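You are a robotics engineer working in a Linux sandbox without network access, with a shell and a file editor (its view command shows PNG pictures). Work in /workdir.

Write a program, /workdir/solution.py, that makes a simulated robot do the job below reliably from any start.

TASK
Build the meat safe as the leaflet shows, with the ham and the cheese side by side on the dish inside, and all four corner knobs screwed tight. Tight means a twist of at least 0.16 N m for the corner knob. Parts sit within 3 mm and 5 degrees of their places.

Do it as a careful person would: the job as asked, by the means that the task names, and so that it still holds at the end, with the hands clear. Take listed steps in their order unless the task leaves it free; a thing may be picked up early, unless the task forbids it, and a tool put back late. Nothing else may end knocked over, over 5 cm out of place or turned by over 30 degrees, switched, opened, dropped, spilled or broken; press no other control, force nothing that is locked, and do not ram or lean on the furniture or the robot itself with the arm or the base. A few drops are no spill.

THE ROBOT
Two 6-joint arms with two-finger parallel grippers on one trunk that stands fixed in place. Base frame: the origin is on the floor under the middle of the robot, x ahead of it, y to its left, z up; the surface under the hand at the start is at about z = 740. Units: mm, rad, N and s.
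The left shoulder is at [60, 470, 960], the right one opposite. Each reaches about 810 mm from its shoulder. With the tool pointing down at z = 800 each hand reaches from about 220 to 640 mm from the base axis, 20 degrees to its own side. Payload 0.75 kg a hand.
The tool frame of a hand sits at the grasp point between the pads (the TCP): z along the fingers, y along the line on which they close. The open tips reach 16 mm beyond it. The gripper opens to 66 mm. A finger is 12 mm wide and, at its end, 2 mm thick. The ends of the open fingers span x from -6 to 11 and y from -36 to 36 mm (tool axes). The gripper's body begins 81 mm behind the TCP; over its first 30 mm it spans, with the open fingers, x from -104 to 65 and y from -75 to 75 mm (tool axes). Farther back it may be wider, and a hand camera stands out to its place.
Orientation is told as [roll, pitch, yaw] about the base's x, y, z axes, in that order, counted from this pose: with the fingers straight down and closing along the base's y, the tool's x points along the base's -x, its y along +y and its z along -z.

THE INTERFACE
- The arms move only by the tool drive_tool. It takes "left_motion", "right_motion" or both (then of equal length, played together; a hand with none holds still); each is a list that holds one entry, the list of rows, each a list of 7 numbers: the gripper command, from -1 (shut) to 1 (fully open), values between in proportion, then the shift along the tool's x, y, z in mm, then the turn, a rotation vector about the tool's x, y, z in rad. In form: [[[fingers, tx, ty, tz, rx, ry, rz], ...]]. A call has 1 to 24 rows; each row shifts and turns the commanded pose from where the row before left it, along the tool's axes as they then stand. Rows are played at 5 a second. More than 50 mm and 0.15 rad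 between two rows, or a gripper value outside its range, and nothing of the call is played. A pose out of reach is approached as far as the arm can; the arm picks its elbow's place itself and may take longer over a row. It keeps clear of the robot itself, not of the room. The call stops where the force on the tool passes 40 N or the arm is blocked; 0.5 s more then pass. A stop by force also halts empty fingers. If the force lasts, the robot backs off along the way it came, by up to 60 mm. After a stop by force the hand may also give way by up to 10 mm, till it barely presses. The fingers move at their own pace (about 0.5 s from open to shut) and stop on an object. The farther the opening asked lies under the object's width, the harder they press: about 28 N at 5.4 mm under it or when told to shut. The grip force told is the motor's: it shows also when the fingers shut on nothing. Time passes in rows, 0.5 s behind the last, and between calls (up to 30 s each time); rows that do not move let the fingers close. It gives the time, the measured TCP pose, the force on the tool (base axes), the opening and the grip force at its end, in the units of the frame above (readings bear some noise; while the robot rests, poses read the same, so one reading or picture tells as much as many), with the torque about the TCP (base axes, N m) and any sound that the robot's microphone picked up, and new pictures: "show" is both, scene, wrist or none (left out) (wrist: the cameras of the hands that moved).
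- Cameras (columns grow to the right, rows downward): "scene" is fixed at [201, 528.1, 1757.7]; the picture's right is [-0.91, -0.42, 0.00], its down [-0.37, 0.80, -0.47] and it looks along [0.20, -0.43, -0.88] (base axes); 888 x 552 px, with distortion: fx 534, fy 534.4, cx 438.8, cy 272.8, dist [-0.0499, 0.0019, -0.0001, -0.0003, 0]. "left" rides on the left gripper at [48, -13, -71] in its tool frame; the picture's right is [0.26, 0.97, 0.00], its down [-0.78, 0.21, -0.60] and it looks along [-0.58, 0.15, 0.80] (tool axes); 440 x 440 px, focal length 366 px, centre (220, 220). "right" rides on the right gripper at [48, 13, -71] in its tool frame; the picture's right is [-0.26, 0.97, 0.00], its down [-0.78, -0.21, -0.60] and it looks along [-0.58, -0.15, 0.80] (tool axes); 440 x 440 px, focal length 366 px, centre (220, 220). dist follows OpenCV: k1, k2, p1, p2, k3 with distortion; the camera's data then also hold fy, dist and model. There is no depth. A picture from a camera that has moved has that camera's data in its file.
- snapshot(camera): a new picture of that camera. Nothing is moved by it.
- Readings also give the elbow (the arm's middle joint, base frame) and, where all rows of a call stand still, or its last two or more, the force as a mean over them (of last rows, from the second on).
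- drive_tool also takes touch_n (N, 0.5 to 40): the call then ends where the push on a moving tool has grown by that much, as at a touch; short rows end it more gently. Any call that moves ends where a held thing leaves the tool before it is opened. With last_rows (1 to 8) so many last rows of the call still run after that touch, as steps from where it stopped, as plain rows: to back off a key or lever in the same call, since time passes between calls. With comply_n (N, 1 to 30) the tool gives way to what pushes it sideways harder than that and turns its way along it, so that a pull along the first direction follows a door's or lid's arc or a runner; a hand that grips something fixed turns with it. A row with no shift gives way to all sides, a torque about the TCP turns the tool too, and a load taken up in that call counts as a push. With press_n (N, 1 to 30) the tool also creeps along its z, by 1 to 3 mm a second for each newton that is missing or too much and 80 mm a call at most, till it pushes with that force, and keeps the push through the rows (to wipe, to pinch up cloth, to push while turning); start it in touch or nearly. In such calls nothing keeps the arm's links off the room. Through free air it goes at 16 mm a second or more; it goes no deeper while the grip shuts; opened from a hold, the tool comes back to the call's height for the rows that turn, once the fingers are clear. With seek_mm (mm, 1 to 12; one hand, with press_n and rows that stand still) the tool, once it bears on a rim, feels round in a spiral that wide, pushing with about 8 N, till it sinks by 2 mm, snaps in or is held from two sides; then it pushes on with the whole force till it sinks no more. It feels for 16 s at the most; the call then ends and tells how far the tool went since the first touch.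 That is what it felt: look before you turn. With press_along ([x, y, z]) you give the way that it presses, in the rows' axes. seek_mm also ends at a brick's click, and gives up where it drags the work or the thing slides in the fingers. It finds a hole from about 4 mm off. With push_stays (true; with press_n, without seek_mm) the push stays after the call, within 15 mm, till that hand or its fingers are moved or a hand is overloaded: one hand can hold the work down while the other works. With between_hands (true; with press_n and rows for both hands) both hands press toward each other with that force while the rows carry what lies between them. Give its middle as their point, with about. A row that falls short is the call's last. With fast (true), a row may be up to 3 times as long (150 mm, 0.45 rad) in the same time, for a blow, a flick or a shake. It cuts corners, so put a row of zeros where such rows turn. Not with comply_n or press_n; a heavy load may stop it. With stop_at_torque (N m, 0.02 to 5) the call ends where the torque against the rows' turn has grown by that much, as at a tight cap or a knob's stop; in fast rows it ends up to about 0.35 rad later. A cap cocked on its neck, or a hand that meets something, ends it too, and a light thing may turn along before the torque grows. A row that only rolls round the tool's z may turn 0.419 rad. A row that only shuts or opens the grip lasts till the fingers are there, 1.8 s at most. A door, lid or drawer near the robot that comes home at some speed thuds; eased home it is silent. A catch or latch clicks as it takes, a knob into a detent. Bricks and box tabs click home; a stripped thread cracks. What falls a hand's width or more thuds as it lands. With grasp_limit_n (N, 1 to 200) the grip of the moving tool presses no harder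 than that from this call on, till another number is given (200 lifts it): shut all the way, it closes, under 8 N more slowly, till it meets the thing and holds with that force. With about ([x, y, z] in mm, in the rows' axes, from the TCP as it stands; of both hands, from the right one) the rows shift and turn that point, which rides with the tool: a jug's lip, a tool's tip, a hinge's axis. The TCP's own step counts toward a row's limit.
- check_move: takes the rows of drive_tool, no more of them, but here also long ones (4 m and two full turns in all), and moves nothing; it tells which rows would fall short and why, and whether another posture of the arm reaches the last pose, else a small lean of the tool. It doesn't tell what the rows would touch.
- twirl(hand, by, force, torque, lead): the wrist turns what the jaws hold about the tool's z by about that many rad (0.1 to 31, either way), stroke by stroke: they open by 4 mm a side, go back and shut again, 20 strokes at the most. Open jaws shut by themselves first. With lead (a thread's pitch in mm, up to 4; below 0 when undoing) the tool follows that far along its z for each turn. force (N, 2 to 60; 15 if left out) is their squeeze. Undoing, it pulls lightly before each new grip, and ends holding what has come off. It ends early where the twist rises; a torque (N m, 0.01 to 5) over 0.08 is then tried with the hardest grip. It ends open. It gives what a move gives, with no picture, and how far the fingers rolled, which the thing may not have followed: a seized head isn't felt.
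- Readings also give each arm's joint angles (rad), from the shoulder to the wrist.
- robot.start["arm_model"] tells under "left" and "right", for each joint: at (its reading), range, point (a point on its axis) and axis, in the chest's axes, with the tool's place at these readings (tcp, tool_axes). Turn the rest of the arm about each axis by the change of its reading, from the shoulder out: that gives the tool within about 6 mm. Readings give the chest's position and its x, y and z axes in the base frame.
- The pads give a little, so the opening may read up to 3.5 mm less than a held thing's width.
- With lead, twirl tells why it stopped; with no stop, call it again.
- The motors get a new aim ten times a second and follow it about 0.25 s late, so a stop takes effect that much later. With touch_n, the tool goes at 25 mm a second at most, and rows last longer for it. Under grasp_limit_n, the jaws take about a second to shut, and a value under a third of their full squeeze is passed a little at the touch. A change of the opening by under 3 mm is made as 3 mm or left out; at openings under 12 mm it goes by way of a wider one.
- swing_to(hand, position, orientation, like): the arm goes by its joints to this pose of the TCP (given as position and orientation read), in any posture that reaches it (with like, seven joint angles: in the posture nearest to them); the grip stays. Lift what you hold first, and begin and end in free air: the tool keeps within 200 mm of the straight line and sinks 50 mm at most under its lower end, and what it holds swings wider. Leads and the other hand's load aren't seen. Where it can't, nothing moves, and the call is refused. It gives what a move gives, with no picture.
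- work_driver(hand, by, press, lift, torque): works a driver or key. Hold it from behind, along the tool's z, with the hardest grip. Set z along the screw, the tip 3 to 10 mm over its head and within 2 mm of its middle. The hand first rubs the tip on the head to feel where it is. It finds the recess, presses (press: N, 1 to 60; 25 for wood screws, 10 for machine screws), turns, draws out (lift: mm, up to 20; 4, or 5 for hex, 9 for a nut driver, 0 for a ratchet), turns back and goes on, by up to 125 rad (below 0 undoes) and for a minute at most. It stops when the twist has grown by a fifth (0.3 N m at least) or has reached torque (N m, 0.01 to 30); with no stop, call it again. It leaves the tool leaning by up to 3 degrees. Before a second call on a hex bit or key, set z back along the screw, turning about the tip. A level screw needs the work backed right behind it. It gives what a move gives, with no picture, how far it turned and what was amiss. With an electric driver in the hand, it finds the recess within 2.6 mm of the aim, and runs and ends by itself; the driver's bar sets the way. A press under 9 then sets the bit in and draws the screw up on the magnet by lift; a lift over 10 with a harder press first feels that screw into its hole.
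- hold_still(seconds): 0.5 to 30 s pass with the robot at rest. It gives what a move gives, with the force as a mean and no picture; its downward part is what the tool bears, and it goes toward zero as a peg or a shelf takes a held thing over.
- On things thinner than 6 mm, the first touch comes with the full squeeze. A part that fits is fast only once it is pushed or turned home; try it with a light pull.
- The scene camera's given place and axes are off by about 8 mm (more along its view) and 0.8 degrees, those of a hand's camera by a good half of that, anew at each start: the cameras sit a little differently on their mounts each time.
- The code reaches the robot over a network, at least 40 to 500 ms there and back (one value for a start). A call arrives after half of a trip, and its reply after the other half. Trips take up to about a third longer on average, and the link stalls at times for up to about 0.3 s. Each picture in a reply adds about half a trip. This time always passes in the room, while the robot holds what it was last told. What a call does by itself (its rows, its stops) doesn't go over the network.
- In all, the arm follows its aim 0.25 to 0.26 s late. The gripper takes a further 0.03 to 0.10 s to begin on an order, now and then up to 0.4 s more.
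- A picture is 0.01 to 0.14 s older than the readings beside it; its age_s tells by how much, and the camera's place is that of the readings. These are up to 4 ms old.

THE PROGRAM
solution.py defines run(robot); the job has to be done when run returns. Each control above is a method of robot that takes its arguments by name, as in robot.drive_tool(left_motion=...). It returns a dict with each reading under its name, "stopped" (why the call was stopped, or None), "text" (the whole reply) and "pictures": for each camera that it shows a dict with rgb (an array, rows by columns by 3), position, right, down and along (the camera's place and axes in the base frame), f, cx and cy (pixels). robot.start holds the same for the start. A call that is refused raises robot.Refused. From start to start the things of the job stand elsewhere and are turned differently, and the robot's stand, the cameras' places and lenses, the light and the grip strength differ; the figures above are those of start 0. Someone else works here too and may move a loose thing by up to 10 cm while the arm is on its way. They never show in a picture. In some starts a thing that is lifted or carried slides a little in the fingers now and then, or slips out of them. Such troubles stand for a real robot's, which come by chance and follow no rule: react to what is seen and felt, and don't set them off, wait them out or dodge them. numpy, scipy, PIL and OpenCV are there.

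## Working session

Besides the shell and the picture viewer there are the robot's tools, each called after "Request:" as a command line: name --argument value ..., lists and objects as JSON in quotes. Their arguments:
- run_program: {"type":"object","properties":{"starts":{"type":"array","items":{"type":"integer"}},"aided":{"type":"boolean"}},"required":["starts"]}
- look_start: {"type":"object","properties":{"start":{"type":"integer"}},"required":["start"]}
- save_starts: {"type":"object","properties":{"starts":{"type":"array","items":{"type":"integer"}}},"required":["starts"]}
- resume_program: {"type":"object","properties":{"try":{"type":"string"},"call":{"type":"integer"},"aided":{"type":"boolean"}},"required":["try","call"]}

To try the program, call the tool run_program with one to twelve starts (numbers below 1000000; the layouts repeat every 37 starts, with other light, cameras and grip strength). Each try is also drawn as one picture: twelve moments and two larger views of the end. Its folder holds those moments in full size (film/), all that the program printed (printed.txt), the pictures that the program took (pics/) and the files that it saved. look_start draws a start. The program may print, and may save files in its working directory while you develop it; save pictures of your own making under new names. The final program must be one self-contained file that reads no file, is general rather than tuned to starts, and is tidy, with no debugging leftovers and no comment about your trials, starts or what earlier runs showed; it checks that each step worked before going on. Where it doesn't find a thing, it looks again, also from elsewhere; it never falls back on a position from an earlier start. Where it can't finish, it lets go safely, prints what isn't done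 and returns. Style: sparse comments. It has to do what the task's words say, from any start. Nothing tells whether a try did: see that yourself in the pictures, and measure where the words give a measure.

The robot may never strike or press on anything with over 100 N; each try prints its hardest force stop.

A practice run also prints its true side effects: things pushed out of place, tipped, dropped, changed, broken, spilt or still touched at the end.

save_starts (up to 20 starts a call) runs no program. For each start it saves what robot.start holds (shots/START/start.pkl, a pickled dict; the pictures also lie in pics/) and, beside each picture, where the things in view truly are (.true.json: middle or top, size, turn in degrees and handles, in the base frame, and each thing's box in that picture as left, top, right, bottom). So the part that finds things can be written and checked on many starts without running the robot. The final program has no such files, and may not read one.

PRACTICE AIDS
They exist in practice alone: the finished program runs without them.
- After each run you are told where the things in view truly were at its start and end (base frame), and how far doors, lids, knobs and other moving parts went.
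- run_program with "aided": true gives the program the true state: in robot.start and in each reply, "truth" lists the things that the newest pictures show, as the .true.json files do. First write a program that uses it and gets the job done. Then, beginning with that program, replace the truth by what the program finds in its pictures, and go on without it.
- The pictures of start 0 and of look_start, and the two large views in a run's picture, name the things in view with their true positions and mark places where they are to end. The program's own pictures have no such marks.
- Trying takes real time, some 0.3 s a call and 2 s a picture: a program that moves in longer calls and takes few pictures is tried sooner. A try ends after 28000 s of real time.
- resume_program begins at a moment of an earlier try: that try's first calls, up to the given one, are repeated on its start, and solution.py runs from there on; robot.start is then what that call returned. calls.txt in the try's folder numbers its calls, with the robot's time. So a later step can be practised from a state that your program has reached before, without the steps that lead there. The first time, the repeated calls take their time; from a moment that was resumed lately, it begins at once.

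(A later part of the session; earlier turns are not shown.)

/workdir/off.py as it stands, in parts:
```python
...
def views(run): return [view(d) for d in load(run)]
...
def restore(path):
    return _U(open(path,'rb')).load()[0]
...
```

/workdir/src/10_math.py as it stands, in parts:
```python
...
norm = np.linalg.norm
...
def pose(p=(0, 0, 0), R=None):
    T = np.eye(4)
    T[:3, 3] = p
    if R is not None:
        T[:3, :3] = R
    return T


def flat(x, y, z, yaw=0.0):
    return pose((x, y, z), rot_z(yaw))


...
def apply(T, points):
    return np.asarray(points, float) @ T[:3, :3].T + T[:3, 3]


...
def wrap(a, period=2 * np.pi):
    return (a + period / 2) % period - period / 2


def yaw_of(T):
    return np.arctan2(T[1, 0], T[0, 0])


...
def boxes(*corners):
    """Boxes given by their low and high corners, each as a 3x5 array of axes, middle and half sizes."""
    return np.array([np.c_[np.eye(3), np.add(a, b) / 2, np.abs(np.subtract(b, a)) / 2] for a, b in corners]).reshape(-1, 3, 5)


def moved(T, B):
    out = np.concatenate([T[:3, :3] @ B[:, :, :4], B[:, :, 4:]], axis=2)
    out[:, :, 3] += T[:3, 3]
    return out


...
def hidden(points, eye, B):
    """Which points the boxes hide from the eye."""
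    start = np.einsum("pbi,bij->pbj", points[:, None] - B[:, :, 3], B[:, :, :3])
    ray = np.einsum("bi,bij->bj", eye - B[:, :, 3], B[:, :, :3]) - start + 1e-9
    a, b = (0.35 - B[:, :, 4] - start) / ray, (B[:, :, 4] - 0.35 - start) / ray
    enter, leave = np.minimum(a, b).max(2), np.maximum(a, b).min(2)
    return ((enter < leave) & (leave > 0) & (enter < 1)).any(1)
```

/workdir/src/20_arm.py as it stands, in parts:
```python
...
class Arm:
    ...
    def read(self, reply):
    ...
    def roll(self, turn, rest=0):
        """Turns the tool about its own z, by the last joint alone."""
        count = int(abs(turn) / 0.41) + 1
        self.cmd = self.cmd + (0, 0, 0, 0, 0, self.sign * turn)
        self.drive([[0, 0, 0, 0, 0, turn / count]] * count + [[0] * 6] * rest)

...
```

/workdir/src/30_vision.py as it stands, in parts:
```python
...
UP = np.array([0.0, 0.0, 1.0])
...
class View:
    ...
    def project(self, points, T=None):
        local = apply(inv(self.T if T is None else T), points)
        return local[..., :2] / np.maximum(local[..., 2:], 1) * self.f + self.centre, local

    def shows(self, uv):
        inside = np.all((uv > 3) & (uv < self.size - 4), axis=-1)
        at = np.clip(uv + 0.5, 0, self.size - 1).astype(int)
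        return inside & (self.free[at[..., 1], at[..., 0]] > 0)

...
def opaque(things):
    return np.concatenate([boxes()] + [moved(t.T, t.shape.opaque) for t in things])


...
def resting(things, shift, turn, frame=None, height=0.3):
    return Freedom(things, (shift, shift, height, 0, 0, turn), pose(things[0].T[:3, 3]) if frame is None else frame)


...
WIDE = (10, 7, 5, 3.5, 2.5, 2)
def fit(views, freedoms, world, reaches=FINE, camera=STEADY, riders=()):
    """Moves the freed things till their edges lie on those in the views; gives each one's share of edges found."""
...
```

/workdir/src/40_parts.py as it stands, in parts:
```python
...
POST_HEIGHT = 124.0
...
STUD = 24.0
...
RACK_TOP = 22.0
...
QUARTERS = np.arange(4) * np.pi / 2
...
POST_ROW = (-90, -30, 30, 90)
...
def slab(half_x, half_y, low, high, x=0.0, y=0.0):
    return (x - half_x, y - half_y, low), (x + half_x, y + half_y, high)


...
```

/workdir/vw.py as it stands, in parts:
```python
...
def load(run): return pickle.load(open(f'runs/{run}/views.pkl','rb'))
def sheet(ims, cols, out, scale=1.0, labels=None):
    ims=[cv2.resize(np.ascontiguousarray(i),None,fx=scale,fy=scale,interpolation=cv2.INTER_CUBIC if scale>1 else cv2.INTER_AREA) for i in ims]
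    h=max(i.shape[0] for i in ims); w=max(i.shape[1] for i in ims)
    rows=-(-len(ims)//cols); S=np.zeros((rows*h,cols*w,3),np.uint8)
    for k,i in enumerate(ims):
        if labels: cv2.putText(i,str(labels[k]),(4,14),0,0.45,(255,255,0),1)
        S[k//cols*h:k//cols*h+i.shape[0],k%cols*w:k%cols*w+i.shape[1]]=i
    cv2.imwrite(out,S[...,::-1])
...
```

```bash
cd /workdir; cat src/85_job.py src/90_run.py src/dev.py
```

```text
# ---------------------------------------------------------------- the job

CORNER_NAMES = ("near left", "near right", "far right", "far left")
SIDE_NAMES = ("left", "near", "right", "far")
Arc = collections.namedtuple("Arc", "gain arm tilt first ahead last")


def on_knob(foot, heading, tilt):
    """The tool's pose with its pads on a knob."""
    return hand(foot + (KNOB_GRIP + tilt) * UP, heading, tilt) @ pose((0, 0, -7))


class Job(Hands):
    """The leaflet's steps. Places are given in the base's axes: x to the robot's left, y toward the robot."""

    def __init__(self, robot):
        super().__init__(robot)
        self.corners, self.sides, self.capped = {}, {}, {}

    def set_dish(self):
        self.install([self.dish], [Seat(self.base, flat(0, 0, -RECESS, a), RECESS) for a in QUARTERS[::2]])

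    def set_ham(self):
        spots = lambda x, *turns: [Seat(self.base, flat(x, 0, 0, a + turn)) for a in QUARTERS[::2] for turn in turns]
        self.install([self.ham], spots(35, 0), lambda: spots(-35, 0) + spots(-15, 0, 0.5, -0.5, 1, -1, np.pi / 2), fetch=self.fetch_ham)

    def fetch_ham(self, ham):
        """Gets a cheese that lies near out of the way, into the top frame's opening; else sweeps the ham in."""
        if norm((self.cheese.T - ham.T)[:2, 3]) < 250 and norm((self.cheese.T - self.frame.T)[:2, 3]) > 30:
            self.install([self.cheese], [Seat(None, self.frame.T @ flat(0, 0, -BOARD, a)) for a in ALL_ROUND], fetch=self.sweep_in)
        else:
            self.sweep_in(ham)

    def set_cheese(self):
        self.install([self.cheese], [Seat(self.base, flat(-35.5, 0, 0, a)) for a in ALL_ROUND], fetch=self.sweep_in)

    def set_post(self, corner):
        def stopovers():
            holes = [(self.base, flat(x, y, 0)) for x, y in CORNERS] + [(self.post_rack, flat(x, 0, RACK_TOP)) for x in POST_ROW]
            return [Seat(support, T @ flat(0, 0, 0, a), TENON) for support, T in holes for a in QUARTERS
                    if min(norm((support.T @ T - post.T)[:2, 3]) for post in self.posts) > 20]

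        loose = [post for post in self.posts if post not in self.corners.values()]
        seat = Seat(self.base, flat(*CORNERS[corner], 0, np.pi + QUARTERS[corner]), TENON)
        self.corners[corner] = self.install(loose, [seat], stopovers)

    def set_panel(self, side):
        middle, guides = (CORNERS[side] + CORNERS[side - 1]) / 2, [self.corners[side], self.corners[(side - 1) % 4]]
        loose = [panel for panel in self.panels[side % 2::2] if panel not in self.sides.values()]
        seats = [Seat(self.base, flat(*middle, 0, QUARTERS[side] + a), POST_HEIGHT, guides) for a in QUARTERS[1::2]]
        self.sides[side] = self.install(loose, seats, handover=True)

    def set_frame(self):
        self.install([self.frame], [Seat(self.base, flat(0, 0, POST_HEIGHT + BOARD, a), STUD, self.posts) for a in QUARTERS[::2]])

    def arc(self, knob):
        """The arm, tilt and span of headings with which the knob is turned in the fewest strokes."""
        foot, obstacles, options = knob.T[:3, 3], self.scenery(knob), []
        for arm, tilt in itertools.product(self.arms, np.arange(7) * 0.15):
            def workable(heading):
                low, high = (arm.joints(raised(on_knob(foot, heading, tilt), z), 0.1) for z in (-THREAD, 3))
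                return low is not None and high is not None and gap(arm.body(low)[:6], obstacles, 5) >= 5

            ahead = arm.heading(foot)
            ends = [list(itertools.takewhile(workable, ahead + side * np.arange(0, 2.85, 0.1))) for side in (1, -1)]
            if all(ends) and arm.joints(behind(on_knob(foot, ahead, tilt), 30), 0.03) is not None:
                gain = (ends[0][-1] - ends[1][-1]) * (1 - 0.6 * tilt) - norm(foot - arm.shoulder) / 1000
                options.append(Arc(gain, arm, tilt, ends[0][-1], ahead, ends[1][-1]))
        if not options:
            raise Failed("a corner knob is out of reach")
        return max(options, key=lambda arc: arc.gain)

    def orbit(self, arc, foot, heading, free=True):
        """Swings the tool round the upright axis through foot."""
        arm = arc.arm
        start = arc.ahead + wrap(yaw_of(arm.tool() @ flat(0, 0, 0, np.pi / 2)) - np.pi / 2 - arc.ahead)
        if arc.tilt:
            headings = np.linspace(start, heading, int(abs(heading - start) / 0.135) + 2)[1:]
            arm.follow([self.reach(arm, on_knob(foot, h, arc.tilt)) for h in headings], free=free)
        else:
            arm.roll(start - heading)

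    def stroke(self, arc, knob, twists, turn):
        """Grips the knob and turns it by what turn() says, as far as the arc goes; notes the twists felt."""
        arm, heading = arc.arm, arc.first
        grasp = lambda: on_knob(knob.T[:3, 3], heading, arc.tilt)
        self.orbit(arc, knob.T[:3, 3], heading)
        fit([self.look(arm)], [resting([knob], 1.5, 0, height=0.05)], self.world, FINE)
        for _ in range(3):
            if norm((arm.tool() - grasp())[:3, 3]) > 1.7:
                self.creep(arm, grasp())
        arm.jaws(0, rest=4)
        if abs(arm.width - knob.shape.width + 1) > 3:
            raise Again("a corner knob was not between the fingers")
        miss = (arm.tool() - grasp())[:3, 3]
        foot = knob.T[:3, 3] + (miss[2] - PITCH) * UP
        if not arc.tilt:
            arm.follow([self.reach(arm, raised(arm.tool(), -PITCH))], free=False)
        n = len(twists)
        while turn() and heading - turn() > arc.last - 0.01 and norm((arm.tool() - grasp())[:2, 3] - miss[:2]) < 3.5:
            heading -= turn()
            self.orbit(arc, foot, heading, free=False)
            twists.append(arm.twist)
        note('   stroke', np.round(twists[n:], 2), 'miss', miss, 'drift', (arm.tool() - grasp())[:3, 3] - miss, 'grip', LAST['reply'][arm.side + '_gripper_force'])
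        knob.T = raised(knob.T, -min(PITCH * (arc.first - heading) / 2 / np.pi, self.knob_gap(knob)))
        arm.jaws(knob.shape.opening)

    def screw_down(self, arc, knob):
        """Spins the knob nearly down, then feels it home; gives the twist that it bears."""
        def gently():
            firm = np.array(twists) > 0.15
            return 0 if firm.sum() > 5 or np.sum(np.array(twists) > 0.28) > 1 else 0.1 if firm[-2:].any() else 0.3

        spin, twists = 2 * np.pi * (self.knob_gap(knob) / PITCH - 0.6), []
        count = int(np.ceil(spin / (arc.first - arc.last)))
        for k in range(count):
            self.stroke(arc, knob, twists, lambda: spin / count * (len(twists) <= k))
            if max(twists, default=0) > 0.2:
                break
        for _ in range(10):
            if gently():
                self.stroke(arc, knob, twists, gently)
        return np.mean(sorted(twists)[-2:]) - np.median([0.06] + [twist for twist in twists if twist < 0.13])

    def knob_gap(self, knob):
        return apply(inv(self.frame.T), knob.T[:3, 3])[2]

    def tighten(self, knob, seat):
        knob.T = raised(knob.T, THREAD - self.knob_gap(knob))
        for _ in range(5):
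            arc = self.arc(knob)
            arm, twist, start = arc.arm, 0.0, on_knob(knob.T[:3, 3], arc.ahead, arc.tilt)
            note('SWEEP', arm.side, round(arc.tilt, 2), round(arc.first - arc.last, 1), 'call', CALLS[0])
            try:
                self.park(self.other(arm))
                arm.opening = knob.shape.opening
                self.go(arm, behind(start, 30))
                fit([self.look(arm)], [resting([knob], 2, 0, height=0.05)], self.world, WIDE)
                arm.move(behind(on_knob(knob.T[:3, 3], arc.ahead, arc.tilt), 3), step=6)
                twist = self.screw_down(arc, knob)
                self.orbit(arc, knob.T[:3, 3], arc.ahead)
                arm.move(behind(arm.tool(), 30), step=6)
            except Again as trouble:
                note('TROUBLE', trouble)
                arm.jaws(knob.shape.opening, rest=4)
                self.withdraw(arm)
            views = [self.look(arm)] + self.observe([self.other(arm)], surface([knob]), 230, 0.5)
            if self.study(views, knob, (1, 1, 2, 0.003, 0.003, 0), knob.T, [(0, 0, z, 0, 0, 0) for z in (0, 3, -3, 6)], seat) < 0.4:
                return False
            note('   twist', round(twist, 3), 'gap', round(self.knob_gap(knob), 2))
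            if twist > TIGHT + 0.02 and self.knob_gap(knob) < 1.8:
                return True
        raise Failed("a corner knob does not get tight")

    def set_knob(self, corner):
        def stopovers():
            ledge = [flat(x, y, POST_HEIGHT + BOARD) for x, y in ((-96, 0), (-35, 71), (35, 71), (-35, -71))]
            return [Seat(self.base, T @ flat(0, 0, 0, a)) for T in ledge for a in QUARTERS]

        loose = [knob for knob in self.knobs if knob not in self.capped.values()]
        place = flat(*CORNERS[corner], POST_HEIGHT + BOARD + THREAD)
        seats = [Seat(self.base, place @ flat(0, 0, 0, a), STUD - BOARD - THREAD, [self.corners[corner]]) for a in ALL_ROUND]
        for _ in range(2):
            knob = self.install(loose, seats, stopovers)
            if self.tighten(knob, seats[0]):
                self.capped[corner] = knob
                return
            knob.on, loose = None, [knob]
            self.locate(knob)
        raise Failed("a corner knob is not on its stud")

    def set_lid(self):
        self.install([self.lid], [Seat(self.base, flat(0, 0, POST_HEIGHT + BOARD, a), 6.0, self.posts) for a in QUARTERS[::2]])


def run(robot):
    job = Job(robot)
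    steps = [("finding the parts", job.survey), ("the dish", job.set_dish), ("the ham", job.set_ham), ("the cheese", job.set_cheese),
             *((f"the {CORNER_NAMES[k]} post", partial(job.set_post, k)) for k in (2, 3, 1, 0)),
             *((f"the {SIDE_NAMES[k]} panel", partial(job.set_panel, k)) for k in (3, 2, 0, 1)),
             ("the top frame", job.set_frame),
             *((f"the {CORNER_NAMES[k]} knob", partial(job.set_knob, k)) for k in (3, 2, 0, 1)),
             ("the lid", job.set_lid)]
    try:
        while steps:
            steps[0][1]()
            steps.pop(0)
        print("The meat safe is built.")
    except Failed as failure:
        print(f"Stopped because {failure}. Not done: {', '.join(name for name, _ in steps)}.")
    finally:
        job.clear()


# ---------------------------------------------------------------- dev
import pickle, time, os, io, sys, traceback
np.set_printoptions(suppress=True, precision=2, linewidth=170)
LOG = open('log.txt', 'w')
def note(*a, **k): print(*a, **k, file=LOG, flush=True)
def deg(T): return untwist(T) * (1, 1, 1, 57.3, 57.3, 57.3)
VIEWS = []
CALLS = [0]
LAST = {}
_call = Rig.call
def call(self, control, **a):
    r = _call(self, control, **a)
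    CALLS[0] += 1
    LAST['reply'] = r
    if r.get('stopped'): note('   STOP', CALLS[0], control, r['stopped'])
    return r
Rig.call = call
_look = Rig.look
def look(self, arm):
    v = _look(self, arm)
    names = [f.name for f in traceback.extract_stack()[:-1] if f.name not in ('observe', 'run', '<module>', 'wrapped')]
    VIEWS.append(dict(rgb=v.rgb, T=v.T, side=arm.side, q=arm.q.copy(), tag='/'.join(names[-2:]), call=CALLS[0], truth=LAST['reply'].get('truth'),
                      hands=[(a.tool(), a.width) for a in self.arms], mount=arm.mount, errors=arm.errors.copy(), blockers=v.blockers,
                      things=[(t.name, t.shape.solid[0, 0, 4], t.T.copy()) for t in self.world]))
    v.index = len(VIEWS) - 1
    return v
Rig.look = look
SERVO = []
_follow = Arm.follow
def follow(self, way, rest=0, free=True):
    rec = dict(side=self.side, q0=self.q.copy(), cmd0=self.cmd.copy(), way=np.array(way), rest=rest, free=free, held=self.held and self.held.name, synced=self.synced, bias=self.bias.copy(), band=self.band.copy(),
               who=traceback.extract_stack()[-2].name, call=CALLS[0])
    _follow(self, way, rest, free)
    SERVO.append(dict(rec, q=self.q.copy(), cmd=self.cmd.copy(), force=self.force.copy()))
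Arm.follow = follow
def dump():
    pickle.dump(SERVO, open('servo.pkl', 'wb'))
    pickle.dump(VIEWS, open('views.pkl', 'wb'))
def show(T): return f"{T[:3,3].round(1)} yaw {np.degrees(yaw_of(T)):.1f} lean {np.degrees(lean_of(T)):.1f}"
class _P(pickle.Pickler):
    def persistent_id(self, o):
        if isinstance(o, type) and globals().get(o.__name__) is o: return o.__name__
        if o is LAST.get('robot'): return 'ROBOT'
class _U(pickle.Unpickler):
    def persistent_load(self, k): return LAST.get('robot') if k == 'ROBOT' else globals()[k]
def save(job, name):
    _P(open(f'ck_{name}.pkl', 'wb')).dump((job, CALLS[0])); note(f'CHECKPOINT {name} call {CALLS[0]} cpu {time.process_time():.0f}')
def restore(path):
    LAST['robot0'] = type('R', (), dict(start=pickle.load(open('/workdir/shots/0/start.pkl', 'rb'))))
    job, CALLS[0] = _U(open(path, 'rb')).load()
    for k, v in Job(LAST['robot0']).__dict__.items(): job.__dict__.setdefault(k, v)
    for name in ('dish', 'ham', 'cheese', 'frame', 'lid'): getattr(job, name).shape = globals()[name + '_shape']()
    for k in job.knobs: k.shape = knob_shape()
    for k in job.posts: k.shape = post_shape()
    if os.path.exists(os.path.dirname(path) + '/leaflet.npy'): job.keep_out = moved(np.load(os.path.dirname(path) + '/leaflet.npy') @ LEAFLET, boxes(((0, -212, -150), (310, 212, 0))))
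    for t in job.world:
        t.__dict__.setdefault('doubt', 0.0); t.__dict__.setdefault('balks', 0); t.__dict__.setdefault('origin', None); t.shape.__dict__.setdefault('girth', None); t.shape.__dict__.setdefault('rough', 0.0); t.shape.grasps = [Grasp(*g) for g in getattr(t.shape, 'grasps', [])]
        t.shape.__dict__.setdefault('wobble', 1.0); t.shape.__dict__.setdefault('lies', False)
    return job

def steps(robot, todo, ck=None):
    LAST['robot'] = robot
    job = restore(ck) if ck else Job(robot)
    try:
        if ck:
            job.call('hold_still', seconds=0.5)
            for a in job.arms: a.lose_sync()
        for step in todo:
            getattr(job, step[0])(*step[1:])
            save(job, '_'.join(map(str, step)))
        job.clear()
        print('DONE calls', CALLS[0])
    except Failed as e: print('FAILED', step, e); note('FAILED', e); traceback.print_exc(file=LOG); LOG.flush(); job.clear()
    finally:
        dump()
ALL = [('survey',), ('set_dish',), ('set_ham',), ('set_cheese',), ('set_post', 2), ('set_post', 3), ('set_post', 1), ('set_post', 0),
       ('set_panel', 3), ('set_panel', 2), ('set_panel', 0), ('set_panel', 1), ('set_frame',), ('set_knob', 3), ('set_knob', 2), ('set_knob', 0), ('set_knob', 1), ('set_lid',)]
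```

```bash
cd /workdir; cat off.py; echo ------; cat f5.py; echo ------; cat f3.py; echo -----; cat vw.py; echo ----; cat sub.py; echo; ls runs | tail -40; du -sh runs; df -h /workdir | tail -1
```

```text
# offline helpers: loads src and wraps saved views
import glob, pickle, sys, numpy as np, cv2
from vw import sheet, load
for f in sorted(glob.glob('src/[1-8]*.py')): exec(compile(open(f).read(), f, 'exec'))
np.set_printoptions(suppress=True, precision=2, linewidth=170)
def view(d):
    v = View.__new__(View)
    v.rgb, v.q, v.T, v.d = d['rgb'], d['q'], d['T'].copy(), d
    v.f, v.centre, v.size = 365.5, np.array([219.5, 219.5]), np.array([440, 440])
    v.image = cv2.GaussianBlur(v.rgb.astype(np.float32), (0, 0), 0.7)
    v.blockers = d.get('blockers', boxes()); v.carried = {}
    T, w = d['hands'][0 if d['side'] == 'left' else 1]
    v.free = np.ones(v.rgb.shape[:2], np.uint8)
    for side in (-1, 1):
        cv2.fillConvexPoly(v.free, cv2.convexHull(v.project(apply(T, (FINGER_OUTLINE + (0, w / 2, 0)) * (1, side, 1)))[0].astype(np.int32)), 0)
    return v
def views(run): return [view(d) for d in load(run)]
def draw(v, things, world=None, scale=2, crop=None, mask=False, T=None):
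    im = cv2.resize(v.rgb, None, fx=scale, fy=scale, interpolation=cv2.INTER_CUBIC)
    if mask:
        for c in cv2.findContours(cv2.resize(1 - v.free, None, fx=scale, fy=scale), cv2.RETR_LIST, cv2.CHAIN_APPROX_SIMPLE)[0]: cv2.polylines(im, [c], True, (255, 0, 255), 1)
    for t in things:
        if t.T is None: continue
        p, uv, n, w = outline(v, t, t.T, v.T if T is None else T, np.concatenate([opaque(things if world is None else world), v.blockers]))
        for u, ok in zip(uv, v.shows(uv)):
            if ok: cv2.circle(im, tuple(np.round(((u + 0.5) * scale - 0.5) * 16).astype(int)), 14, (0, 255, 255), -1, cv2.LINE_AA, 4)
    if crop is not None:
        x, y, w, h = crop; im = im[int(y * scale):int((y + h) * scale), int(x * scale):int((x + w) * scale)]
    return np.ascontiguousarray(im)
def around(v, p, half):
    u = v.project(np.array(p, float))[0]
    x, y = np.clip(u - half, 0, 440 - 2 * half).astype(int)
    return (x, y, 2 * half, 2 * half)
def show(T): return f"{T[:3,3].round(1)} yaw {np.degrees(yaw_of(T)):.1f} lean {np.degrees(lean_of(T)):.1f}"
def tri(obs):
    A = np.zeros((3, 3)); b = np.zeros(3)
    for v, uv in obs:
        d = v.T[:3, :3] @ np.r_[(np.array(uv) - v.centre) / v.f, 1]; d /= norm(d)
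        P = np.eye(3) - np.outer(d, d); A += P; b += P @ v.T[:3, 3]
    return np.linalg.solve(A, b)
def tr(v, name): return [t for t in v.d['truth'] if name in t['name']]
class FakeRobot:
    def __init__(self, s): self.start = pickle.load(open(f'shots/{s}/start.pkl', 'rb'))
def rigfor(s): return Rig(FakeRobot(s))
def attach(rig, V):
    for v in V:
        v.arm = rig.left if v.d['side'] == 'left' else rig.right
        v.T = v.arm.tool(v.q) @ v.arm.mount
exec(open('src/dev.py').read().split('class _P')[1].join(['class _P','']).split('def save')[0])
LAST={}; CALLS=[0]
def restore(path):
    return _U(open(path,'rb')).load()[0]
note=print
def deg(T): return untwist(T) * (1, 1, 1, 57.3, 57.3, 57.3)
------
from off import *
V=views('046_start20'); j=restore('runs/046_start20/ck_survey.pkl')
print([show(p.T) for p in j.posts], show(j.post_rack.T))
p=min(j.posts,key=lambda p:p.T[0,3]); T0=p.T.copy()
out=[draw(V[i],[p],j.world,3,(130,0,220,330)) for i in (61,62,63)]
for idx in ([61],[61,62],[61,62,63]):
    print(fit([V[i] for i in idx],[resting([p],3,0.04,height=.7)],j.world,WIDE),show(p.T))
out+=[draw(V[i],[p],j.world,3,(130,0,220,330)) for i in (61,62,63)]
sheet(out,3,'v/s.png',0.65,list('abcdef'))
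------
from off import *
import time
from t3 import desc
def load_job(path):
    j = restore(path)
    for name in ('dish', 'ham', 'cheese', 'frame', 'lid'): getattr(j, name).shape = globals()[name + '_shape']()
    for k in j.knobs: k.shape = knob_shape()
    for k in j.posts: k.shape = post_shape()
    for t in j.world: t.shape.__dict__.setdefault('lies', False)
    return j
def sim_install(j):
    def install(things,seats,stopovers=list,handover=False,fetch=None):
        for _ in range(6):
            t0=time.time()
            p=next((p for p in j.plans(things,seats,stopovers(),handover) if p.arm),None)
            if not p: print('   NO PLAN'); return things[0]
            print('   ',desc(p), show(p.thing.T),'->',show(p.seat.goal()) if p.seat else None, 'final' if p.seat in seats else '', round(time.time()-t0,1))
            th=p.thing; th.T=p.seat.goal(); th.on=p.seat.support; things=[th]
            if p.seat in seats: return th
    j.install=install
    j.tighten=lambda *a: True
if __name__=='__main__':
    for fall,yaw,xy in ((np.pi,0,(392,-125)),(SIDEWAYS,0,(392,-125)),(SIDEWAYS,1.5,(392,-225)),(SIDEWAYS,2.5,(450,-425)),(np.pi,0,(500,-350)),(np.pi,0,(330,-450))):
        j=load_job('runs/043_start117/ck_set_knob_2.pkl'); sim_install(j)
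        loose=[k for k in j.knobs if k not in j.capped.values()]
        k=loose[0]; k.T=k.shape.on_table(*xy,yaw,fall); j.capped[9]=loose[1]
        print('knob',fall,yaw,xy); j.set_knob(0)
    for yaw,xy in ((0,(400,-150)),(1.5,(400,-150)),(2.5,(420,300)),(-1,(330,180))):
        j=load_job('runs/043_start117/ck_set_post_1.pkl'); sim_install(j)
        k=[p for p in j.posts if p not in j.corners.values()][0]; k.T=k.shape.on_table(*xy,yaw,SIDEWAYS); k.on=None
        print('post',yaw,xy,j.base.T[:2,3]); j.set_post(0)
    for yaw,xy in ((0,(500,-200)),(1.5,(500,-200)),(2.5,(520,-300))):
        j=load_job('runs/043_start117/ck_set_ham.pkl'); sim_install(j)
        k=j.cheese; k.T=k.shape.on_table(*xy,yaw,SIDEWAYS); k.on=None
        print('cheese',yaw,xy,j.base.T[:2,3]); j.set_cheese()
-----
import pickle, sys, numpy as np, cv2
def load(run): return pickle.load(open(f'runs/{run}/views.pkl','rb'))
def sheet(ims, cols, out, scale=1.0, labels=None):
    ims=[cv2.resize(np.ascontiguousarray(i),None,fx=scale,fy=scale,interpolation=cv2.INTER_CUBIC if scale>1 else cv2.INTER_AREA) for i in ims]
    h=max(i.shape[0] for i in ims); w=max(i.shape[1] for i in ims)
    rows=-(-len(ims)//cols); S=np.zeros((rows*h,cols*w,3),np.uint8)
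    for k,i in enumerate(ims):
        if labels: cv2.putText(i,str(labels[k]),(4,14),0,0.45,(255,255,0),1)
        S[k//cols*h:k//cols*h+i.shape[0],k%cols*w:k%cols*w+i.shape[1]]=i
    cv2.imwrite(out,S[...,::-1])
if __name__=='__main__':
    V=load(sys.argv[1])
    if len(sys.argv)==2:
        print([(k,v['tag'],v['side'][0]) for k,v in enumerate(V)])
    else:
        idx=eval(sys.argv[2]); idx=list(idx)
        sheet([V[k]['rgb'] for k in idx],int(sys.argv[3]),'v/s.png',float(sys.argv[4]) if len(sys.argv)>4 else 1,[f"{k} {V[k]['tag']}" for k in idx])
----
def sub(f,*pairs):
    s=open(f).read()
    for a,b in pairs:
        assert a in s,(f,a)
        s=s.replace(a,b)
    open(f,'w').write(s)
def between(f,a,b,new):
    s=open(f).read(); i=s.index(a); j=s.index(b,i) if b else len(s)
    open(f,'w').write(s[:i]+new+s[j:])

040_start17
041_start17
042_start17
043_start101
043_start102
043_start107
043_start109
043_start110
043_start111
043_start113
043_start115
043_start116
043_start117
043_start118
043_start68
044_start117
045_start0
045_start13
045_start15
045_start17
045_start2
045_start21
045_start26
045_start27
045_start31
045_start32
045_start35
045_start7
046_start1
046_start10
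046_start12
046_start14
046_start19
046_start20
046_start22
046_start25
046_start3
046_start5
046_start6
046_start8
12G	runs
/dev/vda        252G   14G   68G  17% /
```

```bash
cd /workdir; python3 f5.py; grep -n "refind post" runs/043_start*/log.txt | head -40
```

```text
['[395.1 136.8 762.6] yaw -93.0 lean 0.0', '[455.4 133.7 762.7] yaw 177.2 lean 0.0', '[515.3 131.3 762.8] yaw -92.8 lean 0.0', '[575.1 127.8 762.6] yaw -2.9 lean 0.0'] [484.8 132.3 740.4] yaw -2.9 lean 0.0
[np.float64(0.7593984962406015)] [395.7 136.7 763.4] yaw -89.2 lean 0.0
[np.float64(0.6123188405797102)] [395.7 136.6 763.5] yaw -88.4 lean 0.0
[np.float64(0.6053921568627451)] [395.4 136.5 763.4] yaw -86.0 lean 0.0
runs/043_start101/log.txt:108:   refind post [99] share 0.79 of 107 moved [-1.65 -0.18  1.04  0.    0.   -0.1 ]
runs/043_start101/log.txt:109:   refind post [99, 100] share 0.74 of 120 moved [0.21 0.09 0.42 0.   0.   0.05]
runs/043_start101/log.txt:110:   refind post [99, 100, 101] share 0.78 of 113 moved [ 0.03 -0.02  0.19  0.    0.   -0.  ]
runs/043_start101/log.txt:123:   refind post [110] share 0.75 of 118 moved [ 0.22  1.68  0.71 -0.   -0.   -0.36]
runs/043_start101/log.txt:124:   refind post [110, 111] share 0.72 of 116 moved [-0.17 -0.05  0.26 -0.   -0.    0.05]
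runs/043_start101/log.txt:125:   refind post [110, 111, 112] share 0.70 of 116 moved [-0.04 -0.01  0.13 -0.    0.    0.08]
runs/043_start101/log.txt:138:   refind post [121] share 0.88 of 140 moved [ 0.65 -1.06  1.16  0.    0.    0.21]
runs/043_start101/log.txt:139:   refind post [121, 122] share 0.83 of 141 moved [-0.03  0.09  0.26 -0.    0.    0.03]
runs/043_start101/log.txt:140:   refind post [121, 122, 123] share 0.84 of 149 moved [-0.02 -0.08 -0.03 -0.    0.    0.08]
runs/043_start101/log.txt:153:   refind post [132] share 0.69 of 115 moved [ 0.81 -0.25  0.38  0.   -0.    0.6 ]
runs/043_start101/log.txt:154:   refind post [132, 133] share 0.67 of 114 moved [-0.16  0.04  0.44  0.   -0.   -0.16]
runs/043_start101/log.txt:155:   refind post [132, 133, 134] share 0.52 of 110 moved [-0.02 -0.01  0.38  0.   -0.    0.05]
runs/043_start102/log.txt:94:   refind post [92] share 0.76 of 128 moved [ 0.2  -0.54  1.24  0.    0.   -0.03]
runs/043_start102/log.txt:95:   refind post [92, 93] share 0.79 of 120 moved [-0.07 -0.03  0.16  0.    0.    0.07]
runs/043_start102/log.txt:96:   refind post [92, 93, 94] share 0.72 of 133 moved [ 0.28 -0.17 -0.17  0.   -0.   -0.26]
runs/043_start102/log.txt:110:   refind post [103] share 0.89 of 117 moved [-0.06  0.32  1.03 -0.    0.   -0.18]
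runs/043_start102/log.txt:111:   refind post [103, 104] share 0.87 of 117 moved [-0.03  0.17  0.23 -0.    0.    0.04]
runs/043_start102/log.txt:112:   refind post [103, 104, 105] share 0.79 of 111 moved [ 0.1   0.2   0.19 -0.    0.   -0.08]
runs/043_start102/log.txt:125:   refind post [114] share 0.84 of 119 moved [-0.43 -0.27  0.76 -0.    0.    0.5 ]
runs/043_start102/log.txt:126:   refind post [114, 115] share 0.76 of 128 moved [-0.24  0.19  0.33 -0.    0.   -0.  ]
runs/043_start102/log.txt:127:   refind post [114, 115, 116] share 0.67 of 132 moved [-0.03 -0.18  0.1  -0.    0.    0.01]
runs/043_start102/log.txt:144:   refind post [129] share 0.52 of 117 moved [ 0.47  0.32  0.66 -0.    0.    0.32]
runs/043_start102/log.txt:145:   refind post [129, 130] share 0.56 of 115 moved [ 0.24 -0.2   1.15 -0.   -0.    0.22]
runs/043_start102/log.txt:146:   refind post [129, 130, 131] share 0.47 of 113 moved [ 0.    0.02  0.06 -0.   -0.    0.  ]
runs/043_start107/log.txt:107:   refind post [102] share 0.77 of 102 moved [-0.92 -0.66  0.82 -0.   -0.   -0.75]
runs/043_start107/log.txt:108:   refind post [102, 103] share 0.77 of 111 moved [ 0.01  0.03  0.34 -0.   -0.    0.05]
runs/043_start107/log.txt:109:   refind post [102, 103, 104] share 0.73 of 119 moved [ 0.05  0.14  0.25 -0.   -0.    0.02]
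runs/043_start107/log.txt:122:   refind post [113] share 0.88 of 171 moved [-0.49  0.06  0.12  0.    0.   -0.7 ]
runs/043_start107/log.txt:123:   refind post [113, 114] share 0.67 of 180 moved [ 0.67  0.29  1.01 -0.    0.    1.1 ]
runs/043_start107/log.txt:124:   refind post [113, 114, 115] share 0.72 of 189 moved [ 0.04 -0.02  0.26 -0.    0.   -0.01]
runs/043_start107/log.txt:139:   refind post [126] share 0.87 of 119 moved [-0.12 -1.84  0.38 -0.    0.    0.1 ]
runs/043_start107/log.txt:140:   refind post [126, 127] share 0.83 of 120 moved [-0.02  0.32  0.42 -0.    0.    0.13]
runs/043_start107/log.txt:141:   refind post [126, 127, 128] share 0.79 of 120 moved [ 0.04  0.14  0.22 -0.    0.    0.15]
runs/043_start107/log.txt:154:   refind post [137] share 0.79 of 113 moved [ 0.36  0.36 -0.1  -0.   -0.    0.72]
runs/043_start107/log.txt:155:   refind post [137, 138] share 0.65 of 113 moved [-0.05 -0.2   0.28 -0.    0.    0.27]
runs/043_start107/log.txt:156:   refind post [137, 138, 139] share 0.64 of 113 moved [-0.09 -0.12  0.56 -0.    0.   -0.34]
runs/043_start109/log.txt:75:   refind post [74] share 0.87 of 85 moved [ 2.23 -0.44  1.06 -0.   -0.   -0.45]
runs/043_start109/log.txt:76:   refind post [74, 75] share 0.87 of 97 moved [-0.04  1.12  0.51 -0.   -0.   -0.28]
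runs/043_start109/log.txt:77:   refind post [74, 75, 76] share 0.61 of 129 moved [ 0.05  0.1   0.01 -0.    0.    0.03]
runs/043_start109/log.txt:90:   refind post [85] share 0.85 of 151 moved [ 0.94 -0.96  0.97 -0.    0.   -0.11]
```

View /workdir/v/s.png

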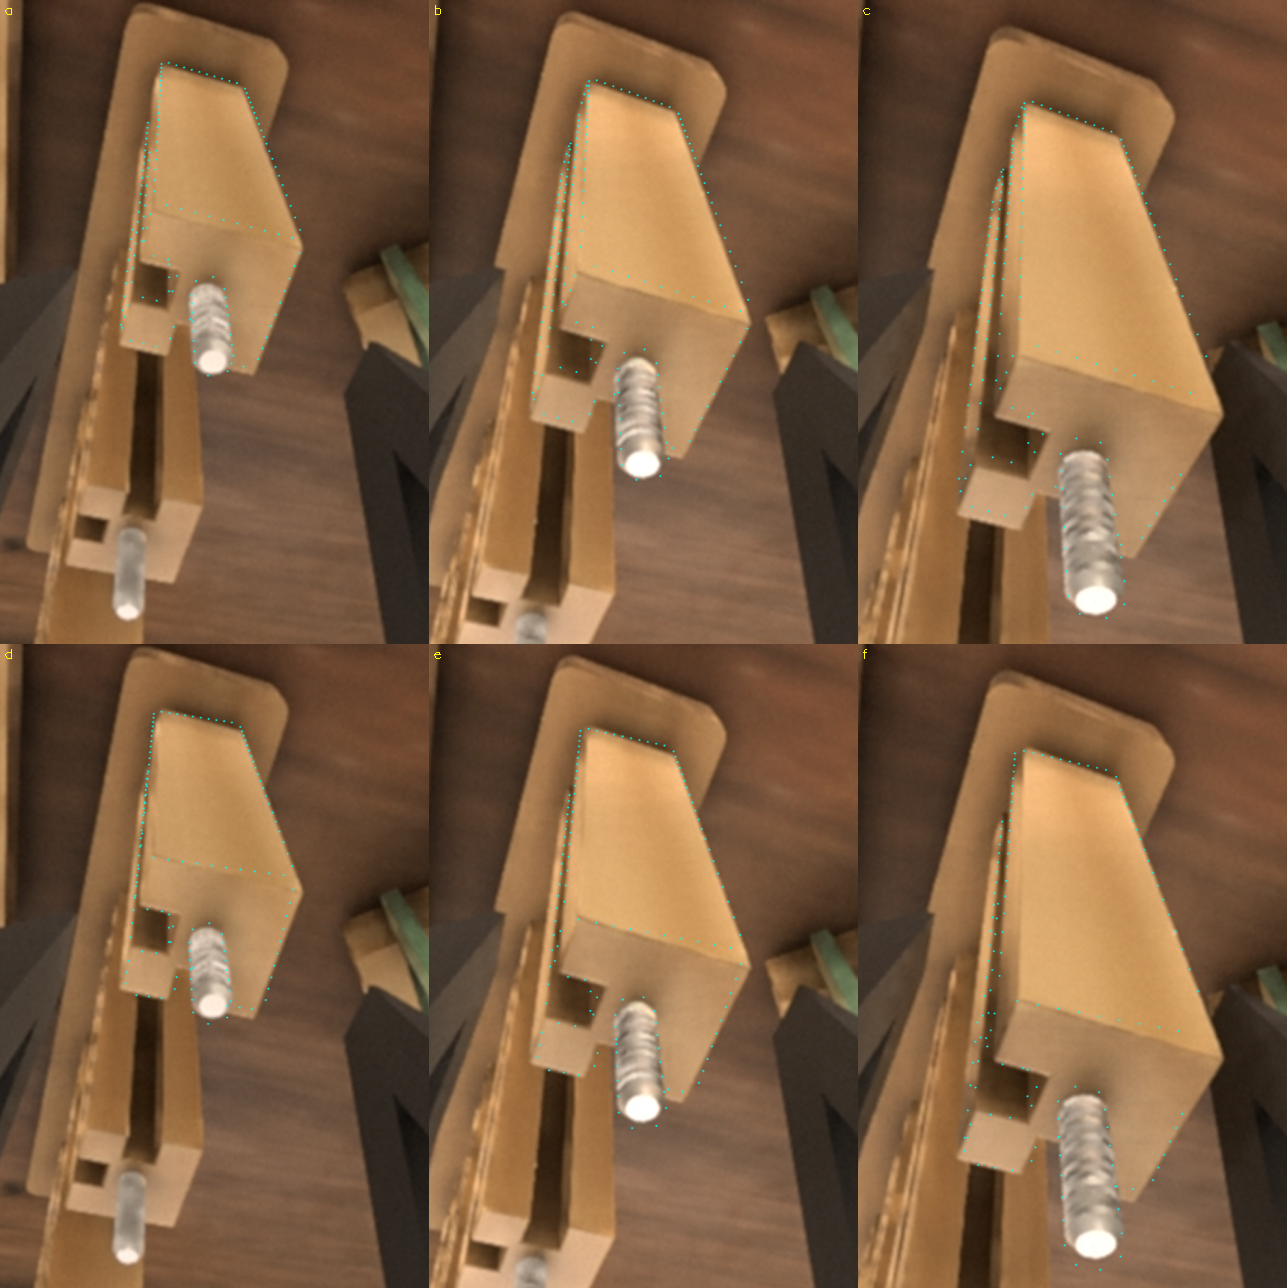

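```bash
cd /workdir; cat > g1.py <<'EOF'
from off import *
import os
def groove_shows(views, T, cover):
    """Above zero if the views show a groove in the post's side toward +x, below zero if a plain face."""
    rows = [((9.5, 0, POST_HEIGHT), UP)] * 3 + [((13, 0, z), (1, 0, 0)) for z in (112, 90, 68, 46)]
    evidence = 0.0
    for view, (place, normal) in itertools.product(views, rows):
        spots = apply(T, np.add(place, [(0, 0, 0), (0, -8.5, 0), (0, 8.5, 0)]))
        uv, sight = view.project(spots)[0], view.T[:3, 3] - spots[0]
        if sight @ T[:3, :3] @ normal > 0.3 * norm(sight) and view.shows(uv).all() and not hidden(spots, view.T[:3, 3], np.concatenate([cover, view.blockers])).any():
            light = np.log(view.image[tuple(uv.round().astype(int).T[::-1])].sum(1) + 30)
            evidence += np.clip(np.abs(light[0] - light[1:]).min(), 0, 0.3) - 0.08
    return evidence
allm=[]
for r in sorted(os.listdir('runs')):
    if r[:3] not in ('036','043','045','046') or not os.path.exists(f'runs/{r}/ck_survey.pkl') or not os.path.exists(f'runs/{r}/views.pkl'): continue
    try: j=restore(f'runs/{r}/ck_survey.pkl')
    except Exception as e: print(r,e); continue
    D=load(r)
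    idx=[k for k,d in enumerate(D) if d['tag'].endswith('survey') and d['side']=='left'][-2:]
    V=[view(D[k]) for k in idx]
    cover=opaque([t for t in j.world if t not in j.posts]); 
    s=''; m=[]; old=''; dy=[]
    for p,x in zip(j.posts,POST_ROW):
        T0=j.post_rack.T@flat(x,0,RACK_TOP); T1=pose(p.T[:3,3],T0[:3,:3])
        cover=np.concatenate([opaque([t for t in j.world if t not in j.posts])]+[moved(q.T,boxes(slab(13,13,0,POST_HEIGHT),slab(4,4,POST_HEIGHT,POST_HEIGHT+STUD))) for q in j.posts])
        e=np.array([groove_shows(V,T1@flat(0,0,0,a),cover) for a in QUARTERS])
        sc=e+np.roll(e,-1); k=sc.argmax(); s+=str(k); m.append(np.sort(sc)[-1]-np.sort(sc)[-2])
        old+=str(int(round(wrap(yaw_of(p.T)-yaw_of(T0))/np.pi*2))%4); dy.append(57.3*wrap(yaw_of(p.T)-yaw_of(T0),np.pi/2))
    allm+=m
    print(r,idx,old,s,'' if old==s else 'DIFF',np.round(m,2),np.round(dy,1))
print(np.percentile(allm,[0,5,25,50]))
EOF
python3 g1.py
```

```text
036_start100 [37, 38] 2100 3101 DIFF [0.02 0.75 0.96 0.66] [ 0.   0.1  0.  -0.1]
036_start101 [36, 37] 3230 0230 DIFF [0.   0.8  0.96 0.41] [0.7 0.3 0.2 0.2]
036_start102 [45, 46] 2230 3230 DIFF [0.22 0.31 0.75 0.7 ] [ 0.4 -0.2 -0.3 -0.4]
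036_start103 [36, 37] 2101 2101  [0.23 0.06 0.98 0.22] [-0.4  0.  -0.3 -0.7]
036_start104 [36, 37] 3230 3220 DIFF [0.14 1.13 0.05 0.14] [0.  0.3 0.1 0.2]
036_start106 [38, 39] 3230 3230  [1.   0.96 1.02 0.  ] [-0.   0.3  0.4 -0. ]
036_start108 [38, 39] 2101 2102 DIFF [0.07 0.26 1.12 0.05] [-0.1  0.2  0.1  0.2]
036_start109 [37, 38] 2101 2100 DIFF [0.77 1.38 1.85 0.  ] [-0.  -0.1  0.2  0.7]
036_start110 [37, 38] 0230 3230 DIFF [1.32 0.95 0.19 0.66] [-0.2  0.   0.1 -0.1]
036_start111 [38, 39] 2101 2101  [0.76 0.86 0.37 0.22] [ 0.1  0.  -0.2  0.5]
036_start112 [38, 39] 3230 3230  [0.63 1.01 0.67 0.05] [ 0.1 -0.1  0.   0.1]
043_start101 [44, 45] 3230 3230  [0.56 0.84 0.84 0.29] [ 0.4 -0.2 -0.1 -0.1]
043_start102 [46, 47] 3230 3230  [0.66 0.19 0.79 0.19] [ 0.4 -0.2 -0.1 -0.3]
043_start107 [42, 43] 3230 3230  [0.88 1.85 0.74 0.59] [-0.3  0.2 -0.  -0.1]
043_start109 [39, 40] 2101 2100 DIFF [0.89 1.38 1.85 0.  ] [-0.1 -0.2  0.3  0.4]
043_start110 [38, 39] 3230 3230  [1.52 0.93 0.34 0.41] [-0.1  0.3  0.1 -0. ]
043_start111 [39, 40] 2101 2101  [0.41 0.86 0.17 0.44] [-0.4  0.1 -0.2  0.1]
043_start115 [38, 39] 2101 2101  [0.12 2.43 1.07 0.84] [0.1 0.1 0.1 0.2]
043_start116 [38, 39] 3230 3231 DIFF [2.04 0.81 0.9  0.1 ] [-0.3  0.1  0.   0.1]
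043_start117 [39, 40] 2101 2101  [0.42 0.75 1.24 0.48] [-0.2 -0.1 -0.   0.1]
043_start118 [44, 45] 2101 2101  [0.36 0.14 1.16 0.18] [-0.4  0.   0.1 -0.1]
043_start68 [39, 40] 3230 3221 DIFF [0.16 2.39 0.32 0.31] [-0.3  0.2 -0.1 -0.2]
045_start0 [40, 41] 3230 3230  [0.05 0.97 0.73 0.2 ] [-0.  -0.1 -0.2 -0.4]
045_start13 [38, 39] 2101 2101  [1.14 2.19 0.42 0.66] [ 0.1 -0.1  0.   0.1]
045_start15 [39, 40] 3230 3231 DIFF [1.54 1.12 1.31 0.05] [-0.2 -0.2  0.1  0.1]
045_start17 [36, 37] 3230 3231 DIFF [1.54 0.83 1.06 0.01] [-0.1  0.1  0.4  0.1]
045_start2 [40, 41] 2101 2101  [0.02 0.88 1.04 0.56] [-0.6 -0.1 -0.5  0.1]
045_start21 [40, 41] 3230 0230 DIFF [0.   1.01 0.67 0.83] [-0.1  0.1  0.1  0.1]
045_start26 [38, 39] 3230 3230  [1.1  1.1  0.77 0.67] [-0.  -0.2 -0.  -0.1]
045_start27 [38, 39] 3230 0230 DIFF [0.   1.15 1.17 0.75] [ 0.5 -0.2 -0.1  0.1]
045_start31 [38, 39] 2101 2001 DIFF [0.26 0.22 2.44 0.66] [-0.4  0.1  0.2 -0.2]
045_start32 [38, 39] 2101 2101  [0.14 0.32 1.85 1.53] [ 0.1 -0.   0.   0.4]
045_start35 [36, 37] 2101 2000 DIFF [0.51 0.11 1.29 0.  ] [ 0.   0.1  0.2 -0.4]
045_start7 [41, 42] 3230 3230  [0.22 0.34 1.32 0.58] [ 0.5 -0.3  0.1 -0.1]
046_start1 [38, 39] 3230 3230  [0.88 1.17 1.6  0.93] [ 0.2  0.3  0.1 -0.2]
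046_start10 [37, 38] 3230 3230  [1.76 1.5  0.9  0.13] [-0.1  0.2  0.  -0. ]
046_start12 [38, 39] 3230 3231 DIFF [1.23 1.76 0.5  0.1 ] [-0.   0.2  0.4 -0. ]
046_start14 [39, 40] 2101 2101  [0.05 0.22 1.23 0.15] [ 0.2 -0.1  0.5 -0.2]
046_start19 [39, 40] 3230 3231 DIFF [0.38 0.66 0.21 0.11] [ 0.   0.  -0.2 -0.2]
046_start20 [41, 42] 3230 3230  [0.99 0.81 0.77 0.1 ] [-0.2  0.   0.  -0. ]
046_start22 [38, 39] 3230 3231 DIFF [0.63 0.85 0.59 0.02] [ 0.2 -0.7  0.  -0.2]
046_start25 [38, 39] 2101 2101  [0.62 0.87 0.97 0.29] [ 0.  -0.1 -0.1 -0.1]
046_start3 [37, 38] 3230 0230 DIFF [0.   1.54 1.   0.22] [-0.4  0.6  0.2 -0.2]
046_start5 [37, 38] 3230 3231 DIFF [1.93 0.8  0.19 0.11] [-0.  -0.1 -0.2 -0.2]
046_start6 [36, 37] 3230 3231 DIFF [1.03 0.21 0.98 0.03] [ 2.1  0.1 -0.   0.6]
046_start8 [38, 39] 2101 2101  [0.28 1.36 1.29 0.22] [ 0.1  0.2 -0.1 -0.2]
[0.   0.02 0.22 0.67]
```

```bash
cd /workdir; cat > g2.py <<'EOF'
from off import *
import os,re,time
allm=[]
for r in sorted(os.listdir('runs')):
    if r[:3] not in ('043','046') or not os.path.exists(f'runs/{r}/ck_survey.pkl') or not os.path.exists(f'runs/{r}/views.pkl'): continue
    trip=[eval(m) for m in re.findall(r'refind post (\[\d+, \d+, \d+\])',open(f'runs/{r}/log.txt').read())]
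    if not trip: continue
    j=restore(f'runs/{r}/ck_survey.pkl'); D=load(r); out=[]
    for idx in trip[:4]:
        d=D[idx[0]]
        for t,(n,_,T) in zip(j.world,d['things']): assert t.name==n; t.T=T
        tool=D[idx[2]]['hands'][0 if d['side']=='left' else 1][0]
        p=min(j.posts,key=lambda p:norm(p.T[:2,3]-tool[:2,3])); T0=p.T
        for use in (idx[:1],idx[:2]):
            V=[view(D[k]) for k in use]; sh=[]
            for a in QUARTERS:
                p.T=T0@flat(0,0,0,a); sh.append(fit(V,[resting([p],2,0.002,height=.7)],j.world,WIDE)[0])
            out.append(sh[0]-max(sh[1:]))
    allm+=out
    print(r,np.round(out[::2],2),np.round(out[1::2],2),flush=True)
print(np.percentile(allm[::2],[0,5,25,50]),np.percentile(allm[1::2],[0,5,25,50]))
EOF
time python3 g2.py
```

```text
043_start101 [0.01 0.09 0.01 0.12] [-0.    0.11  0.03  0.11]
043_start102 [-0.04  0.09  0.01 -0.  ] [0.   0.09 0.03 0.05]
043_start107 [ 0.01 -0.02  0.07  0.16] [0.02 0.02 0.02 0.01]
043_start109 [-0.01  0.06  0.03  0.08] [0.02 0.06 0.01 0.06]
043_start110 [0.03 0.03 0.16 0.06] [0.05 0.02 0.13 0.07]
043_start111 [0.01 0.04 0.09 0.1 ] [0.03 0.04 0.1  0.12]
043_start115 [-0.02  0.07  0.12  0.05] [-0.08  0.13  0.11  0.07]
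043_start116 [ 0.08 -0.02  0.02 -0.06] [ 0.09  0.02 -0.02 -0.17]
043_start117 [-0.04 -0.03  0.1   0.03] [ 0.01 -0.01  0.08  0.07]
043_start118 [-0.03 -0.11  0.04  0.14] [ 0.04 -0.05  0.05  0.1 ]
043_start68 [0.02 0.11 0.11 0.04] [0.07 0.1  0.09 0.01]
046_start1 [0.07] [0.06]
046_start10 [0.09] [0.08]
046_start20 [0.06 0.07 0.07] [ 0.07  0.01 -0.03]
046_start25 [0.09] [0.09]
046_start3 [0.09] [0.09]
046_start8 [0.08] [0.07]
[-0.11 -0.04  0.01  0.05] [-0.17 -0.04  0.02  0.05]
real	0m36.388s
user	0m34.886s
sys	0m1.210s
```

```bash
cd /workdir; cat > g3.py <<'EOF'
from off import *
out=[]
for r in ('043_start68','043_start116','045_start35'):
    j=restore(f'runs/{r}/ck_survey.pkl'); D=load(r)
    idx=[k for k,d in enumerate(D) if d['tag'].endswith('survey') and d['side']=='left'][-2:]
    out+=[D[k]['rgb'] for k in idx]
sheet([out[k] for k in (0,2,4,1,3,5)],3,'v/s.png',1.1)
EOF
python3 g3.py
```

```text
(no output)
```

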